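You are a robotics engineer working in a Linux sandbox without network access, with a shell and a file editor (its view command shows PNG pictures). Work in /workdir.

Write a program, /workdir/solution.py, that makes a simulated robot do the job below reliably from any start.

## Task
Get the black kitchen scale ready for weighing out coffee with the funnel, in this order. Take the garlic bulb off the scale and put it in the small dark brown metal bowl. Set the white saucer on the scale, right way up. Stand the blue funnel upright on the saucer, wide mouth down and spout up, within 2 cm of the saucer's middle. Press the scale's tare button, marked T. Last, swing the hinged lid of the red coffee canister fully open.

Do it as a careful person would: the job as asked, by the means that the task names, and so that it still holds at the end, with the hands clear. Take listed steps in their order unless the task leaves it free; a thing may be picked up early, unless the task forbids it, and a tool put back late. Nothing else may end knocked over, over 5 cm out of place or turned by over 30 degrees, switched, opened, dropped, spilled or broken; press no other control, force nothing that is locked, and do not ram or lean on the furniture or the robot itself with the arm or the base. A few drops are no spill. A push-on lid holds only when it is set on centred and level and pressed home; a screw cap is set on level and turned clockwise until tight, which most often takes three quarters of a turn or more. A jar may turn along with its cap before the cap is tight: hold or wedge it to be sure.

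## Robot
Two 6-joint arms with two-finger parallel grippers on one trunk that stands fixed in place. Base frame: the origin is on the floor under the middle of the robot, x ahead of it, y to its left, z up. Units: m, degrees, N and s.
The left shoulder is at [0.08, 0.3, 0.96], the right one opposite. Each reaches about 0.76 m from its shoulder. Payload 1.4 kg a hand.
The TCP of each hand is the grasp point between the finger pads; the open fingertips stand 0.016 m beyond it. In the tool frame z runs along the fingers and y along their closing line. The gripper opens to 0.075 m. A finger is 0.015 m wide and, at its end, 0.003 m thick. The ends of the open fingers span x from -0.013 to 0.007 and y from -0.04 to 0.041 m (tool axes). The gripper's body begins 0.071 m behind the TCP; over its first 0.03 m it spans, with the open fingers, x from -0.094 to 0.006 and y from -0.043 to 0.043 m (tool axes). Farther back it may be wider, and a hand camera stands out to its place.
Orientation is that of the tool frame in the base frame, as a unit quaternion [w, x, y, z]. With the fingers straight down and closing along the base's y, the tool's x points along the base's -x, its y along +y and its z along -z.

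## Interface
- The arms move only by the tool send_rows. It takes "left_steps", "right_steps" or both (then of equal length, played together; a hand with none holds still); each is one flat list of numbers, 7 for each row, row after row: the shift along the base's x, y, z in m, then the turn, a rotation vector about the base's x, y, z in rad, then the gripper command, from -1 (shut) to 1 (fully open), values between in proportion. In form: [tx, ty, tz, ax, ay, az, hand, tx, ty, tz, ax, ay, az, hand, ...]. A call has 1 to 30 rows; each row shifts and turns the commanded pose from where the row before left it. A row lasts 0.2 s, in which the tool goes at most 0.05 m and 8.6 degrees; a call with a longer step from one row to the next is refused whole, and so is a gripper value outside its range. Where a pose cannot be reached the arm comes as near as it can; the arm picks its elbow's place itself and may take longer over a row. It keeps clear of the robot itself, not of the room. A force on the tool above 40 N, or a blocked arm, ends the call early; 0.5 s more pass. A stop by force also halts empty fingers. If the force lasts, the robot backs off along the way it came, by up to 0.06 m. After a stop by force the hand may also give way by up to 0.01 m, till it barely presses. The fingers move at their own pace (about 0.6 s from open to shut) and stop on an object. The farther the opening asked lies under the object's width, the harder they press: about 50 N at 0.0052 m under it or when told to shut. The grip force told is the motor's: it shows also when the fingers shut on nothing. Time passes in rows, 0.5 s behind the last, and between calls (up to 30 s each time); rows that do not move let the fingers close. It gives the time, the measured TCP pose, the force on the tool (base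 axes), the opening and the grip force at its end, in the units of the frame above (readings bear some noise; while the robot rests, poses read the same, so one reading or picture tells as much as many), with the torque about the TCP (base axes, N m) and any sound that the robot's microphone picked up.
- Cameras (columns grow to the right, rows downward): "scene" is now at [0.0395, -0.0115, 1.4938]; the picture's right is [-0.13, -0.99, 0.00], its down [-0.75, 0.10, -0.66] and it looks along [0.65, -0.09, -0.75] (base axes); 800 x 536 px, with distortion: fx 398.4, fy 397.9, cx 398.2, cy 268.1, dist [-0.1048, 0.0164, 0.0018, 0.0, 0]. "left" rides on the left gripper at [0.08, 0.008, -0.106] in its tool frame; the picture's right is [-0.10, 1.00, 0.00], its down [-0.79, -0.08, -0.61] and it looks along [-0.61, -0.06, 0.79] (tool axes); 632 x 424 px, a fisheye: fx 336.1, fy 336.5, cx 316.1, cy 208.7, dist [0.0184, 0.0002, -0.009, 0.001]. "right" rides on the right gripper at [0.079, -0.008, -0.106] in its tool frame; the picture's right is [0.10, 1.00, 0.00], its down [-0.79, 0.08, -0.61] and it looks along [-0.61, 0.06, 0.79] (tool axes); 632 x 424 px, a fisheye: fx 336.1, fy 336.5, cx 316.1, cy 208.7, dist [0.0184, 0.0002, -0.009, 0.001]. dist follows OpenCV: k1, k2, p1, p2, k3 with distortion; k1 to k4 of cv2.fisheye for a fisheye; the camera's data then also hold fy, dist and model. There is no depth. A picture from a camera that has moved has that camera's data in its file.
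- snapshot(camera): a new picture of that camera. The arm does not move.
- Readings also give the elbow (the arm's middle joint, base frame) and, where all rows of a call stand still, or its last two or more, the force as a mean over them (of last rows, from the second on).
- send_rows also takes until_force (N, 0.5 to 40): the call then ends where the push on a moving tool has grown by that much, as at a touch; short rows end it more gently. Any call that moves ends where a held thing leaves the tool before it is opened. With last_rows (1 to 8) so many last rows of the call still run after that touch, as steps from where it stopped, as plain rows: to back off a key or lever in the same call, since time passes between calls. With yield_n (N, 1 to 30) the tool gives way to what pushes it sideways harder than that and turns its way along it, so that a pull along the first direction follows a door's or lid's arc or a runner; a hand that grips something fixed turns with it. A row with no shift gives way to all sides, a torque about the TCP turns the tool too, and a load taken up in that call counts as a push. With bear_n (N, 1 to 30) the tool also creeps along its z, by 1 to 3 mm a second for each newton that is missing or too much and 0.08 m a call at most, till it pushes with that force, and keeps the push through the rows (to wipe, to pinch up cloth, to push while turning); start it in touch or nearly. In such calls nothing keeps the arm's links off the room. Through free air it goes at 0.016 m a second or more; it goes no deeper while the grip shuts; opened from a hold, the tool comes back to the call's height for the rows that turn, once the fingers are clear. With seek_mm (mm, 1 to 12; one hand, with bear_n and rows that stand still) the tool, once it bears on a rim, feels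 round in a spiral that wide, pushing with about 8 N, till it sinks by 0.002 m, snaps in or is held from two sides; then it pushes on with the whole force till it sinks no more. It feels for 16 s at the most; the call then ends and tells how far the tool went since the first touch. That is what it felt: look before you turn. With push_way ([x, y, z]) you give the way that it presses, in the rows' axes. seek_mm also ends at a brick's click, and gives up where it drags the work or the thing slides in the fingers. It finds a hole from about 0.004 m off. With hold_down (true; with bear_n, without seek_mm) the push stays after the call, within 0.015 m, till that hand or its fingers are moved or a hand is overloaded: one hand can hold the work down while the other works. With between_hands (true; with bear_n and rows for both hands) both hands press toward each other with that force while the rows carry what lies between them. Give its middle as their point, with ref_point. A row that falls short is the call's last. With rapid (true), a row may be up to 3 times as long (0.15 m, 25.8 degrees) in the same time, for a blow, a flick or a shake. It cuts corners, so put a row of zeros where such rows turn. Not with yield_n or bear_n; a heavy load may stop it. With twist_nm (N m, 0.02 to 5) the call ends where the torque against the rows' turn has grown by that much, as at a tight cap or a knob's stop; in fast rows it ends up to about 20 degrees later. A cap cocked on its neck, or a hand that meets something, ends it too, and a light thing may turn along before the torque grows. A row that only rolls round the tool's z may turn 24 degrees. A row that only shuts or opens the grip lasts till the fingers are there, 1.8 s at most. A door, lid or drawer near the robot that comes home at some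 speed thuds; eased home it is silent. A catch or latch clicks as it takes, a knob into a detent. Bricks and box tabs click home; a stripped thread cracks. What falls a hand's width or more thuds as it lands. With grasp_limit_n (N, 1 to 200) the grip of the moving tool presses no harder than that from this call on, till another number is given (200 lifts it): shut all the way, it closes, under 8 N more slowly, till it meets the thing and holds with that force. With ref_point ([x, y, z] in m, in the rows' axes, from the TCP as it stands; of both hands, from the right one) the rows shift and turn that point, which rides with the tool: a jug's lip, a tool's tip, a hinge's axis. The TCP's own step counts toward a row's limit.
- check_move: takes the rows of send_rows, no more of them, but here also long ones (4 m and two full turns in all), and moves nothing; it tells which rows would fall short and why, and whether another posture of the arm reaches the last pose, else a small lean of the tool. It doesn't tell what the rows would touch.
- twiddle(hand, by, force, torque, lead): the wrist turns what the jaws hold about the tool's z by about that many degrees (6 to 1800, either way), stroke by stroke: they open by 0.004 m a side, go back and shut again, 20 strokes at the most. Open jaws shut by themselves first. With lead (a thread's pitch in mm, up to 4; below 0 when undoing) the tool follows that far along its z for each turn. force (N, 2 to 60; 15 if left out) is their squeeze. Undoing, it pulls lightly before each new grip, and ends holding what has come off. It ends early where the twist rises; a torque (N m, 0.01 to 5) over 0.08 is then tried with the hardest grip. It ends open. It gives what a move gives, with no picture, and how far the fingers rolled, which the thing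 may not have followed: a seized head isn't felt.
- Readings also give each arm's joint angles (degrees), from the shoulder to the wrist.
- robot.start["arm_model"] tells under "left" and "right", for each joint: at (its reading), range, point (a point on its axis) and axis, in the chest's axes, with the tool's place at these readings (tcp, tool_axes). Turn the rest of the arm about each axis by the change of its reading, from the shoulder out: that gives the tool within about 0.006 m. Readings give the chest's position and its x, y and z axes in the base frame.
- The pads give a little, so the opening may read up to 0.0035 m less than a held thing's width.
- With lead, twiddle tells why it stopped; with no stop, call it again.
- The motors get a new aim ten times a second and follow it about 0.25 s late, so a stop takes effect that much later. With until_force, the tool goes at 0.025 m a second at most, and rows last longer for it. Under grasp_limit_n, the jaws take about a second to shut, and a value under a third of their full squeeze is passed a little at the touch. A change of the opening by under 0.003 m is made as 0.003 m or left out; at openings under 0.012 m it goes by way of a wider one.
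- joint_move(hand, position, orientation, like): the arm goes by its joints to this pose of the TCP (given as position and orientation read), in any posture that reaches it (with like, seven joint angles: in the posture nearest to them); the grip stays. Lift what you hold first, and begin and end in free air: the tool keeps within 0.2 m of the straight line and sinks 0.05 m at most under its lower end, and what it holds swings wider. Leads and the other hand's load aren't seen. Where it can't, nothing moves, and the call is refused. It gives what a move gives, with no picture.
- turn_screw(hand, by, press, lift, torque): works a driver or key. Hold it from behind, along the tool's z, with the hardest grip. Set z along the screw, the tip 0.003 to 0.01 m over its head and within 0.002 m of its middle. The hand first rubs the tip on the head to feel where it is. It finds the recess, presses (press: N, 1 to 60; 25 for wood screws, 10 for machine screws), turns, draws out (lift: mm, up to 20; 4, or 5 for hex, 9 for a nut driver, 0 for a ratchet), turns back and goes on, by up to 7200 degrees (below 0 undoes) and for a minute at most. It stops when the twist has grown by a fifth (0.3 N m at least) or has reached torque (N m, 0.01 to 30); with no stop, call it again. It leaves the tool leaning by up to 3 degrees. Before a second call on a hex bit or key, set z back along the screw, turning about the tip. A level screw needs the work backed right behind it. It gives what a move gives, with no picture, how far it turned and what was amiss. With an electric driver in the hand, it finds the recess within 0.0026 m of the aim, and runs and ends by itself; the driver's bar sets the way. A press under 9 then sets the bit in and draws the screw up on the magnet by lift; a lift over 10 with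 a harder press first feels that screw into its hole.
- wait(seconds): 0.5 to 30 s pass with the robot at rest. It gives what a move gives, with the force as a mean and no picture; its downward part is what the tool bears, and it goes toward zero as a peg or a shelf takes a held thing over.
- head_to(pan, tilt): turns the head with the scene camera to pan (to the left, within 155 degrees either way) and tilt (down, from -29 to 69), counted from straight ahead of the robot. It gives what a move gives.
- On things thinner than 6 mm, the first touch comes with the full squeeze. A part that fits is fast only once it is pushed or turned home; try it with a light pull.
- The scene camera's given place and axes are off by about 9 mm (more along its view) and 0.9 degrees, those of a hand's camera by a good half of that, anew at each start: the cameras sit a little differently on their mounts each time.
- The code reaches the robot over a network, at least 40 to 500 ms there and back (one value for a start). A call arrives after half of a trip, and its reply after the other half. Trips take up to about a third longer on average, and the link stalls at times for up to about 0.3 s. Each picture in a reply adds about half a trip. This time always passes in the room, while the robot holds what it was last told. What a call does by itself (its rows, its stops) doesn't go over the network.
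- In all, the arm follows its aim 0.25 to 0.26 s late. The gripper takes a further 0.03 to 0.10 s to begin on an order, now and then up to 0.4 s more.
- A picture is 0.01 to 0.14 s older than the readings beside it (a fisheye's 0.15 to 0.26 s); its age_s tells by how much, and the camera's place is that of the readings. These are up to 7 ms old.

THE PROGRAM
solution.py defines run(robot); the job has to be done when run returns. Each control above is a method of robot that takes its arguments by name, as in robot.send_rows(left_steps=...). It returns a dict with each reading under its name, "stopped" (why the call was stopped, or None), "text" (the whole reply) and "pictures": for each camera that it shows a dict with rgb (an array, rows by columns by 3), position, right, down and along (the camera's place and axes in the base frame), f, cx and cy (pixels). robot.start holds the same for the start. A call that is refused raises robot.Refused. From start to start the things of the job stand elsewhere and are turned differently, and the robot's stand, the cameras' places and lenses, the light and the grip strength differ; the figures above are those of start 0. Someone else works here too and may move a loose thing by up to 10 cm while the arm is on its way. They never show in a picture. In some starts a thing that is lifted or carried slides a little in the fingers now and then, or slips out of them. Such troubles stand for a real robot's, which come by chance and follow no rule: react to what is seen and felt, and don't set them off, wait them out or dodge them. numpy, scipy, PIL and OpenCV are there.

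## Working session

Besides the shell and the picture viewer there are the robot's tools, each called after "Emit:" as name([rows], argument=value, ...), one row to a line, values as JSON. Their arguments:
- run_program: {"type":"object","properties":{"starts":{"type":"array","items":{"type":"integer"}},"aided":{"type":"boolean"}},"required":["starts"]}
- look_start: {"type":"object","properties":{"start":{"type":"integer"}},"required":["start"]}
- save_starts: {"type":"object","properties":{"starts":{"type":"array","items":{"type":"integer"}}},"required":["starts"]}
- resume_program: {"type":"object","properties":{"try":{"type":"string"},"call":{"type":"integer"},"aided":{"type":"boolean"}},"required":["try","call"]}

Start 0 reads:
clock: 0.0
left_position: [0.3071, 0.2993, 0.8849]
left_orientation: [0.003, 0.001, 1.0, -0.003]
left_ft_force: [0.2, 0.9, -0.4]
left_torque: [0.0, 0.0, -0.04]
left_grip_width: 0.075
left_gripper_force: 0.0
left_joint angles: [0.0, 7.8, 0.0, 118.3, 53.4, 89.7, -0.1]
left_elbow: [0.1158, 0.2998, 1.222]
right_position: [0.3063, -0.3014, 0.8843]
right_orientation: [0.002, -0.003, 1.0, -0.004]
right_ft_force: [-0.6, 0.5, 0.5]
right_torque: [0.02, 0.0, 0.0]
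right_grip_width: 0.075
right_gripper_force: 0.0
right_joint angles: [0.0, 8.0, 0.0, 118.3, 53.5, 90.3, -0.3]
right_elbow: [0.117, -0.3, 1.2207]
chest position: [0.0001, 0.0002, 0.9601]
chest axes: [[1.0, 0.0, 0.0], [0.0, 1.0, 0.0], [0.0, 0.0, 1.0]]
head pan, tilt: [-7.6, 49.0]
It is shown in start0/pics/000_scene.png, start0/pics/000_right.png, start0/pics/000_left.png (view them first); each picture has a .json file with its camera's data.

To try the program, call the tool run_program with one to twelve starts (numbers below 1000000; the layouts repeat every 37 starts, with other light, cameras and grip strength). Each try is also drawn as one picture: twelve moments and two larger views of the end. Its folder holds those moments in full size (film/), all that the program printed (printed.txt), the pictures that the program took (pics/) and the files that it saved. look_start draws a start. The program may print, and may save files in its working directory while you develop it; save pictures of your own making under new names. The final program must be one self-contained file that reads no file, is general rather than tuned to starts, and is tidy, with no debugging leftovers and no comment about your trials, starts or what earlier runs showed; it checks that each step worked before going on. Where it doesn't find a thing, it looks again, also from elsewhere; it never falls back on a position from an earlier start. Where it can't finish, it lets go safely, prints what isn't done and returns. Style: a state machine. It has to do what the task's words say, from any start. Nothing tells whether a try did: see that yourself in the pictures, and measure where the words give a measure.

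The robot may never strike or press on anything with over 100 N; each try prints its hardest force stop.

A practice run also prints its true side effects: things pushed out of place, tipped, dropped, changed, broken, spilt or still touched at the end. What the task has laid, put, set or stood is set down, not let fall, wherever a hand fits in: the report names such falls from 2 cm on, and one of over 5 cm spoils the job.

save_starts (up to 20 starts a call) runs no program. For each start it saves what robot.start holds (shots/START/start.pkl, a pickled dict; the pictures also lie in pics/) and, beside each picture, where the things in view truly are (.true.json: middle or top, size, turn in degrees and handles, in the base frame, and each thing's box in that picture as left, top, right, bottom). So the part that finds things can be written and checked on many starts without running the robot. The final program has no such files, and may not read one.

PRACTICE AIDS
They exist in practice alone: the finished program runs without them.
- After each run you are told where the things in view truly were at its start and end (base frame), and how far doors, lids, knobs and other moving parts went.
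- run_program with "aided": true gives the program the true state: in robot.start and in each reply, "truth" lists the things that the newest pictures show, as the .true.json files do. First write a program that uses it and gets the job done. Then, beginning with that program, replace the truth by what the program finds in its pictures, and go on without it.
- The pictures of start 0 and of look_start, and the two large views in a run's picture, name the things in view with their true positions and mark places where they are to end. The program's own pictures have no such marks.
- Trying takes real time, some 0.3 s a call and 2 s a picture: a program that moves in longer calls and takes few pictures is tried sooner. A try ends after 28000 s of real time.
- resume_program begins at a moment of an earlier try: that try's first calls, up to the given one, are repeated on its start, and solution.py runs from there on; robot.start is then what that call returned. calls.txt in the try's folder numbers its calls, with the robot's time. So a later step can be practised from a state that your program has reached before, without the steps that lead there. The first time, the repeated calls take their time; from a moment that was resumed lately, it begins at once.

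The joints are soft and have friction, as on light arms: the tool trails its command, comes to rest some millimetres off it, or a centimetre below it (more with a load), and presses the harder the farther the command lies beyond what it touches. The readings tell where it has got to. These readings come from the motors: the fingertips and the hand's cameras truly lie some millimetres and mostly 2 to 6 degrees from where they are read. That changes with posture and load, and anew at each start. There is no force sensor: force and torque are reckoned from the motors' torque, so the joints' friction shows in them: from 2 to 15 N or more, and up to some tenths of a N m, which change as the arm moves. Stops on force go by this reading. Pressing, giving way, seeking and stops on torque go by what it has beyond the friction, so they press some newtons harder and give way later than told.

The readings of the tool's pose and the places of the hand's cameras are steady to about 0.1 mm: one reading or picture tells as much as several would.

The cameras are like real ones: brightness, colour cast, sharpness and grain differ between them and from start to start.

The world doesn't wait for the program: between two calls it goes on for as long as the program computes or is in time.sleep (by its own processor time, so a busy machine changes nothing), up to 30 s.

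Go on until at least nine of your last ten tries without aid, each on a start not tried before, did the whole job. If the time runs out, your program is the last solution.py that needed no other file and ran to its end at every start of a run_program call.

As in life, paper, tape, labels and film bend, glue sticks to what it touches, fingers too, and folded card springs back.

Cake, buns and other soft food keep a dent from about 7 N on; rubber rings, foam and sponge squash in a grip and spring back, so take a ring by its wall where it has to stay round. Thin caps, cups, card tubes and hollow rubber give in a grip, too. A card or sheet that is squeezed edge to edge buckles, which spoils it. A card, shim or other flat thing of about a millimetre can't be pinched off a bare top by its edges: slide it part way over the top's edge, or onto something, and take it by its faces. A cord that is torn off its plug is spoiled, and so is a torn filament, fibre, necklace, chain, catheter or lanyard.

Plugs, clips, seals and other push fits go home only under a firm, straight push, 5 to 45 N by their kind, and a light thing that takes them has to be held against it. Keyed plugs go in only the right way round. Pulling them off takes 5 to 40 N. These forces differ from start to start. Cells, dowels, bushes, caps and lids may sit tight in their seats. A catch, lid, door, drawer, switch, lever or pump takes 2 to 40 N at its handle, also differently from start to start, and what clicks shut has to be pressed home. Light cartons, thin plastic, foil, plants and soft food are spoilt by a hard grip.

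```bash
cd /workdir; ls -laR . | head -50; cat start0/pics/*.json; nproc; free -g; python3 -c "import cv2, numpy, scipy; print(cv2.__version__, numpy.__version__, scipy.__version__)"; pip list 2>/dev/null
```

```text
.:
total 16
drwxr-xr-x  4 agent agent 4096 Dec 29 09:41 .
drwxr-xr-x 22 root  root  4096 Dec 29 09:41 ..
drwxr-xr-x  2 agent agent 4096 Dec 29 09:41 pics
drwxr-xr-x  3 agent agent 4096 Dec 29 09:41 start0

./pics:
total 8
drwxr-xr-x 2 agent agent 4096 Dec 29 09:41 .
drwxr-xr-x 4 agent agent 4096 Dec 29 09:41 ..

./start0:
total 12
drwxr-xr-x 3 agent agent 4096 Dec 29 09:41 .
drwxr-xr-x 4 agent agent 4096 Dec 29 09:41 ..
drwxr-xr-x 2 agent agent 4096 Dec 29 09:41 pics

./start0/pics:
total 1316
drwxr-xr-x 2 agent agent   4096 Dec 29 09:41 .
drwxr-xr-x 3 agent agent   4096 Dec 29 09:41 ..
-rw-r--r-- 1 agent agent    272 Jan  1  1970 000_left.json
-rw-r--r-- 1 agent agent 384707 Jan  1  1970 000_left.png
-rw-r--r-- 1 agent agent    274 Jan  1  1970 000_right.json
-rw-r--r-- 1 agent agent 308818 Jan  1  1970 000_right.png
-rw-r--r-- 1 agent agent    275 Jan  1  1970 000_scene.json
-rw-r--r-- 1 agent agent 628769 Jan  1  1970 000_scene.png
{"position": [0.2262, 0.308, 0.9908], "right": [0.0991, 0.995, -0.0048], "down": [0.7821, -0.0749, 0.6186], "along": [0.6152, -0.0651, -0.7857], "f": 336.1, "cx": 316.1, "cy": 208.7, "fy": 336.5, "dist": [0.0184, 0.0002, -0.009, 0.001], "model": "fisheye", "age_s": 0.228}{"position": [0.2267, -0.3084, 0.9903], "right": [-0.1042, 0.9945, -0.0065], "down": [0.7843, 0.0862, 0.6144], "along": [0.6117, 0.0589, -0.7889], "f": 336.1, "cx": 316.1, "cy": 208.7, "fy": 336.5, "dist": [0.0184, 0.0002, -0.009, 0.001], "model": "fisheye", "age_s": 0.207}{"position": [0.0395, -0.0115, 1.4938], "right": [-0.1323, -0.9912, 0.0], "down": [-0.7478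, 0.0998, -0.6563], "along": [0.6506, -0.0868, -0.7545], "f": 398.4, "cx": 398.2, "cy": 268.1, "fy": 397.9, "dist": [-0.1048, 0.0164, 0.0018, 0.0, 0], "model": "radial", "age_s": 0.025}2
               total        used        free      shared  buff/cache   available
Mem:               3           0           3           0           0           3
Swap:              0           0           0
4.12.0 2.3.5 1.16.1
```

View /workdir/start0/pics/000_scene.png

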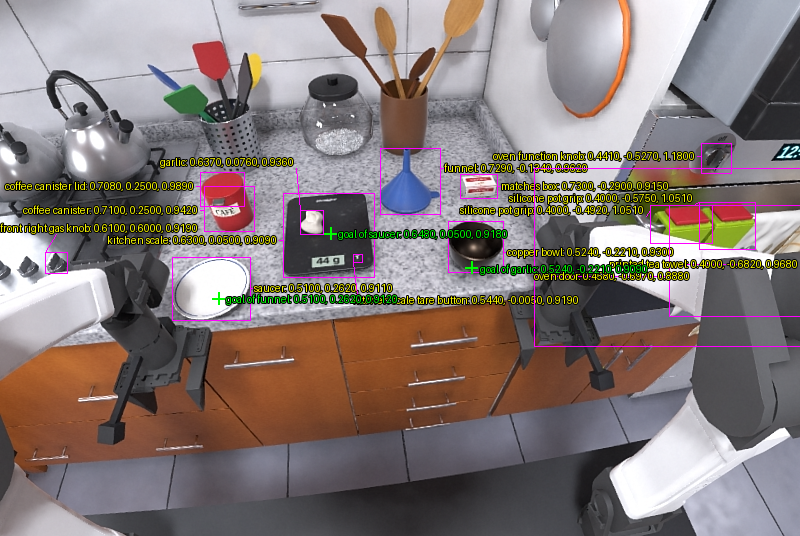

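View /workdir/start0/pics/000_right.png

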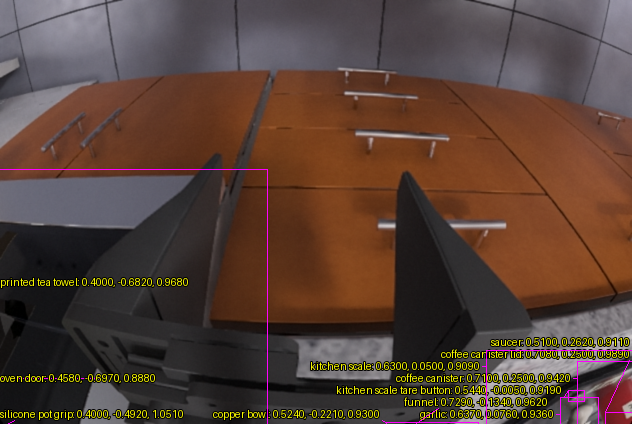

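View /workdir/start0/pics/000_left.png

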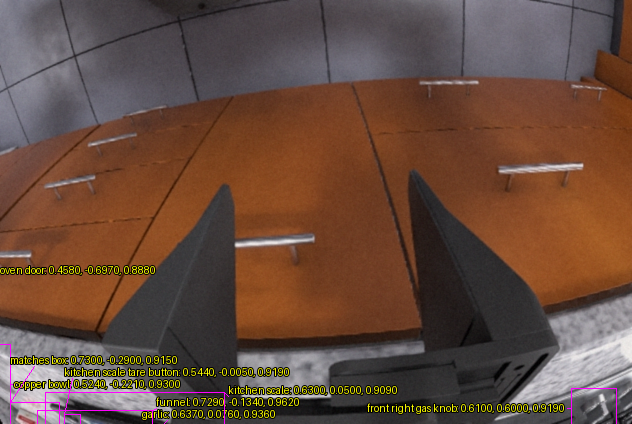

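Emit:
save_starts(starts=[0,1,2,3,4,5,6,7,8,9,10,11,12,13,14,15,16,17,18,19])

```text
shots/0: start.pkl, pics/000_scene.true.json, pics/000_right.true.json, pics/000_left.true.json
shots/1: start.pkl, pics/000_scene.true.json, pics/000_right.true.json, pics/000_left.true.json
shots/2: start.pkl, pics/000_scene.true.json, pics/000_right.true.json, pics/000_left.true.json
shots/3: start.pkl, pics/000_scene.true.json, pics/000_right.true.json, pics/000_left.true.json
shots/4: start.pkl, pics/000_scene.true.json, pics/000_right.true.json, pics/000_left.true.json
shots/5: start.pkl, pics/000_scene.true.json, pics/000_right.true.json, pics/000_left.true.json
shots/6: start.pkl, pics/000_scene.true.json, pics/000_right.true.json, pics/000_left.true.json
shots/7: start.pkl, pics/000_scene.true.json, pics/000_right.true.json, pics/000_left.true.json
shots/8: start.pkl, pics/000_scene.true.json, pics/000_right.true.json, pics/000_left.true.json
shots/9: start.pkl, pics/000_scene.true.json, pics/000_right.true.json, pics/000_left.true.json
shots/10: start.pkl, pics/000_scene.true.json, pics/000_right.true.json, pics/000_left.true.json
shots/11: start.pkl, pics/000_scene.true.json, pics/000_right.true.json, pics/000_left.true.json
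shots/12: start.pkl, pics/000_scene.true.json, pics/000_right.true.json, pics/000_left.true.json
shots/13: start.pkl, pics/000_scene.true.json, pics/000_right.true.json, pics/000_left.true.json
shots/14: start.pkl, pics/000_scene.true.json, pics/000_right.true.json, pics/000_left.true.json
shots/15: start.pkl, pics/000_scene.true.json, pics/000_right.true.json, pics/000_left.true.json
shots/16: start.pkl, pics/000_scene.true.json, pics/000_right.true.json, pics/000_left.true.json
shots/17: start.pkl, pics/000_scene.true.json, pics/000_right.true.json, pics/000_left.true.json
shots/18: start.pkl, pics/000_scene.true.json, pics/000_right.true.json, pics/000_left.true.json
shots/19: start.pkl, pics/000_scene.true.json, pics/000_right.true.json, pics/000_left.true.json
```

```bash
cd /workdir; ls shots/0 shots/0/pics; cat shots/0/pics/000_scene.true.json; python3 -c "
import pickle
d=pickle.load(open('shots/0/start.pkl','rb'))
for k,v in d.items():
    if k=='pictures':
        for c,p in v.items():
            print(c,{a:(b if a!='rgb' else b.shape) for a,b in p.items()})
    else: print(k,':',v)
"
```

```text
shots/0:
pics
start.pkl

shots/0/pics:
000_left.json
000_left.png
000_left.true.json
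000_right.json
000_right.png
000_right.true.json
000_scene.json
000_scene.png
000_scene.true.json
{"time_s": 0.0, "things": [{"name": "garlic", "centre": [0.637, 0.076, 0.936], "size": [0.048, 0.048, 0.036], "yaw": -56.0, "tilt": 0, "foot_top_z": [0.918, 0.954], "box": [300, 210, 323, 234]}, {"name": "copper bowl", "centre": [0.524, -0.221, 0.93], "size": [0.1, 0.095, 0.061], "yaw": 85.0, "tilt": 0, "foot_top_z": [0.9, 0.961], "box": [448, 221, 503, 272]}, {"name": "saucer", "centre": [0.51, 0.262, 0.911], "size": [0.14, 0.14, 0.023], "yaw": -78.0, "tilt": 0, "foot_top_z": [0.9, 0.923], "box": [172, 257, 250, 320]}, {"name": "kitchen scale pan", "top": [0.648, 0.05, 0.918], "size": [0.146, 0.14], "yaw": -90.0}, {"name": "funnel", "centre": [0.729, -0.134, 0.962], "size": [0.135, 0.115, 0.125], "yaw": -90.0, "tilt": 0, "foot_top_z": [0.9, 1.025], "box": [380, 148, 440, 214]}, {"name": "kitchen scale tare button", "centre": [0.544, -0.005, 0.919], "handles": [[0.544, -0.005, 0.921]], "moves": "slides", "axis": [0.0, 0.0, -1.0], "now": -0.0, "shut_open": [0.0, 0.002], "box": [353, 254, 362, 262]}, {"name": "coffee canister lid", "centre": [0.708, 0.25, 0.989], "handles": [[0.66, 0.25, 0.988]], "moves": "turns", "axis": [0.0, 1.0, 0.0], "pivot": [0.752, 0.25, 0.987], "now": -0.0, "shut_open": [0.0, 105.0], "box": [200, 172, 244, 206]}, {"name": "silicone pot grip", "centre": [0.4, -0.492, 1.051], "size": [0.076, 0.041, 0.118], "yaw": -90.0, "tilt": 0, "foot_top_z": [0.992, 1.11], "box": [650, 205, 712, 243]}, {"name": "silicone pot grip", "centre": [0.4, -0.575, 1.051], "size": [0.076, 0.041, 0.118], "yaw": -90.0, "tilt": 0, "foot_top_z": [0.992, 1.11], "box": [699, 202, 755, 249]}, {"name": "oven function knob", "centre": [0.441, -0.527, 1.18], "handles": [[0.434, -0.527, 1.18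]], "moves": "turns", "axis": [1.0, 0.0, 0.0], "pivot": [0.449, -0.527, 1.18], "now": 0.0, "shut_open": [0.0, 120.0], "box": [701, 143, 731, 173]}, {"name": "printed tea towel", "centre": [0.4, -0.682, 0.968], "corners": [[0.41, -0.624, 0.953], [0.393, -0.62, 0.879], [0.391, -0.745, 1.085], [0.41, -0.745, 1.078]], "top_z": 1.095, "own_corners": [[0.39, -0.624, 0.824], [0.395, -0.733, 0.823], [0.403, -0.736, 0.862], [0.409, -0.625, 0.859]], "lies_open": 0.06, "box": [669, 205, 809, 316]}, {"name": "coffee canister", "centre": [0.71, 0.25, 0.942], "size": [0.08, 0.08, 0.085], "yaw": -90.0, "tilt": 0, "foot_top_z": [0.9, 0.985], "box": [204, 186, 254, 231]}, {"name": "kitchen scale", "centre": [0.63, 0.05, 0.909], "size": [0.17, 0.22, 0.018], "yaw": -90.0, "tilt": 0, "foot_top_z": [0.9, 0.918], "box": [283, 193, 374, 277]}, {"name": "matches box", "centre": [0.73, -0.29, 0.915], "size": [0.07, 0.04, 0.03], "yaw": -90.0, "tilt": 0, "foot_top_z": [0.9, 0.93], "box": [460, 174, 497, 198]}, {"name": "oven door", "centre": [0.458, -0.697, 0.888], "handles": [[0.4, -0.697, 1.085]], "moves": "turns", "axis": [0.0, -1.0, 0.0], "pivot": [0.45, -0.697, 0.655], "now": -0.0, "shut_open": [0.0, 88.0], "box": [534, 168, 817, 346]}, {"name": "front right gas knob", "centre": [0.61, 0.6, 0.919], "handles": [[0.61, 0.6, 0.928]], "moves": "turns", "axis": [0.0, 0.0, -1.0], "pivot": [0.61, 0.6, 0.908], "now": 0.0, "shut_open": [0.0, 180.0], "box": [45, 252, 67, 273]}]}stopped : None
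text : clock: 0.0
left_position: [0.3071, 0.2993, 0.8849]
left_orientation: [0.003, 0.001, 1.0, -0.003]
left_ft_force: [0.2, 0.9, -0.4]
left_torque: [0.0, 0.0, -0.04]
left_grip_width: 0.075
left_gripper_force: 0.0
left_joint angles: [0.0, 7.8, 0.0, 118.3, 53.4, 89.7, -0.1]
left_elbow: [0.1158, 0.2998, 1.222]
right_position: [0.3063, -0.3014, 0.8843]
right_orientation: [0.002, -0.003, 1.0, -0.004]
right_ft_force: [-0.6, 0.5, 0.5]
right_torque: [0.02, 0.0, 0.0]
right_grip_width: 0.075
right_gripper_force: 0.0
right_joint angles: [0.0, 8.0, 0.0, 118.3, 53.5, 90.3, -0.3]
right_elbow: [0.117, -0.3, 1.2207]
chest position: [0.0001, 0.0002, 0.9601]
chest axes: [[1.0, 0.0, 0.0], [0.0, 1.0, 0.0], [0.0, 0.0, 1.0]]
head pan, tilt: [-7.6, 49.0]
clock : 0.0
left_position : [0.3071, 0.2993, 0.8849]
left_orientation : [0.003, 0.001, 1.0, -0.003]
left_ft_force : [0.2, 0.9, -0.4]
left_torque : [0.0, 0.0, -0.04]
left_grip_width : 0.075
left_gripper_force : 0.0
left_joint angles : [0.0, 7.8, 0.0, 118.3, 53.4, 89.7, -0.1]
left_elbow : [0.1158, 0.2998, 1.222]
right_position : [0.3063, -0.3014, 0.8843]
right_orientation : [0.002, -0.003, 1.0, -0.004]
right_ft_force : [-0.6, 0.5, 0.5]
right_torque : [0.02, 0.0, 0.0]
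right_grip_width : 0.075
right_gripper_force : 0.0
right_joint angles : [0.0, 8.0, 0.0, 118.3, 53.5, 90.3, -0.3]
right_elbow : [0.117, -0.3, 1.2207]
chest position : [0.0001, 0.0002, 0.9601]
chest axes : [[1.0, 0.0, 0.0], [0.0, 1.0, 0.0], [0.0, 0.0, 1.0]]
head pan, tilt : [-7.6, 49.0]
scene {'position': array([ 0.0395, -0.0115,  1.4938]), 'right': array([-0.1323, -0.9912,  0.    ]), 'down': array([-0.7478,  0.0998, -0.6563]), 'along': array([ 0.6506, -0.0868, -0.7545]), 'f': 398.4, 'cx': 398.2, 'cy': 268.1, 'fy': 397.9, 'dist': array([-0.1048,  0.0164,  0.0018,  0.    ,  0.    ]), 'model': 'radial', 'age_s': 0.025, 'rgb': (536, 800, 3)}
right {'position': array([ 0.2267, -0.3084,  0.9903]), 'right': array([-0.1042,  0.9945, -0.0065]), 'down': array([0.7843, 0.0862, 0.6144]), 'along': array([ 0.6117,  0.0589, -0.7889]), 'f': 336.1, 'cx': 316.1, 'cy': 208.7, 'fy': 336.5, 'dist': array([ 0.0184,  0.0002, -0.009 ,  0.001 ]), 'model': 'fisheye', 'age_s': 0.207, 'rgb': (424, 632, 3)}
left {'position': array([0.2262, 0.308 , 0.9908]), 'right': array([ 0.0991,  0.995 , -0.0048]), 'down': array([ 0.7821, -0.0749,  0.6186]), 'along': array([ 0.6152, -0.0651, -0.7857]), 'f': 336.1, 'cx': 316.1, 'cy': 208.7, 'fy': 336.5, 'dist': array([ 0.0184,  0.0002, -0.009 ,  0.001 ]), 'model': 'fisheye', 'age_s': 0.228, 'rgb': (424, 632, 3)}
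arm_model : {'left': {'at': [-0.03, 7.84, 0.0, 118.3, 53.44, 89.66, -0.15], 'range': [[-148.0, 173.0], [-88.0, 118.0], [0.0, 0.0], [2.0, 175.0], [-88.0, 88.0], [2.0, 178.0], [-118.0, 118.0]], 'point': [[0.06, 0.3, -0.0409], [0.08, 0.3, 0.0], [0.08, 0.3, 0.0], [0.116, 0.3, 0.2615], [0.3493, 0.3001, 0.1655], [0.3893, 0.3001, 0.0918], [0.3501, 0.2999, 0.0562]], 'axis': [[0.0, 0.0, -1.0], [-0.0005, 1.0, 0.0], [0.0, 0.0, 0.0], [-0.0005, 1.0, 0.0], [-0.0005, 1.0, 0.0], [1.0, 0.0005, 0.0072], [-0.0072, 0.0059, 1.0]], 'slides': [False, False, False, False, False, False, False], 'tcp': [0.307, 0.2992, -0.0751], 'tool_axes': [[-1.0, 0.0021, -0.0073], [0.0021, 1.0, -0.0059], [0.0072, -0.0059, -1.0]]}, 'right': {'at': [0.01, 7.97, 0.0, 118.3, 53.53, 90.35, -0.34], 'range': [[-148.0, 173.0], [-88.0, 118.0], [0.0, 0.0], [2.0, 175.0], [-88.0, 88.0], [2.0, 178.0], [-118.0, 118.0]], 'point': [[0.06, -0.3, -0.0409], [0.08, -0.3, 0.0], [0.08, -0.3, 0.0], [0.1166, -0.3, 0.2614], [0.3496, -0.2999, 0.1648], [0.3894, -0.3, 0.091], [0.35, -0.3002, 0.0555]], 'axis': [[0.0, 0.0, 1.0], [-0.0001, 1.0, 0.0], [0.0, 0.0, 0.0], [-0.0001, 1.0, 0.0], [-0.0001, 1.0, 0.0], [-1.0, -0.0001, -0.0033], [0.0033, -0.0061, -1.0]], 'slides': [False, False, False, False, False, False, False], 'tcp': [0.3064, -0.3012, -0.0756], 'tool_axes': [[-1.0, -0.006, -0.0033], [-0.006, 1.0, -0.0061], [0.0033, -0.0061, -1.0]]}}
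```

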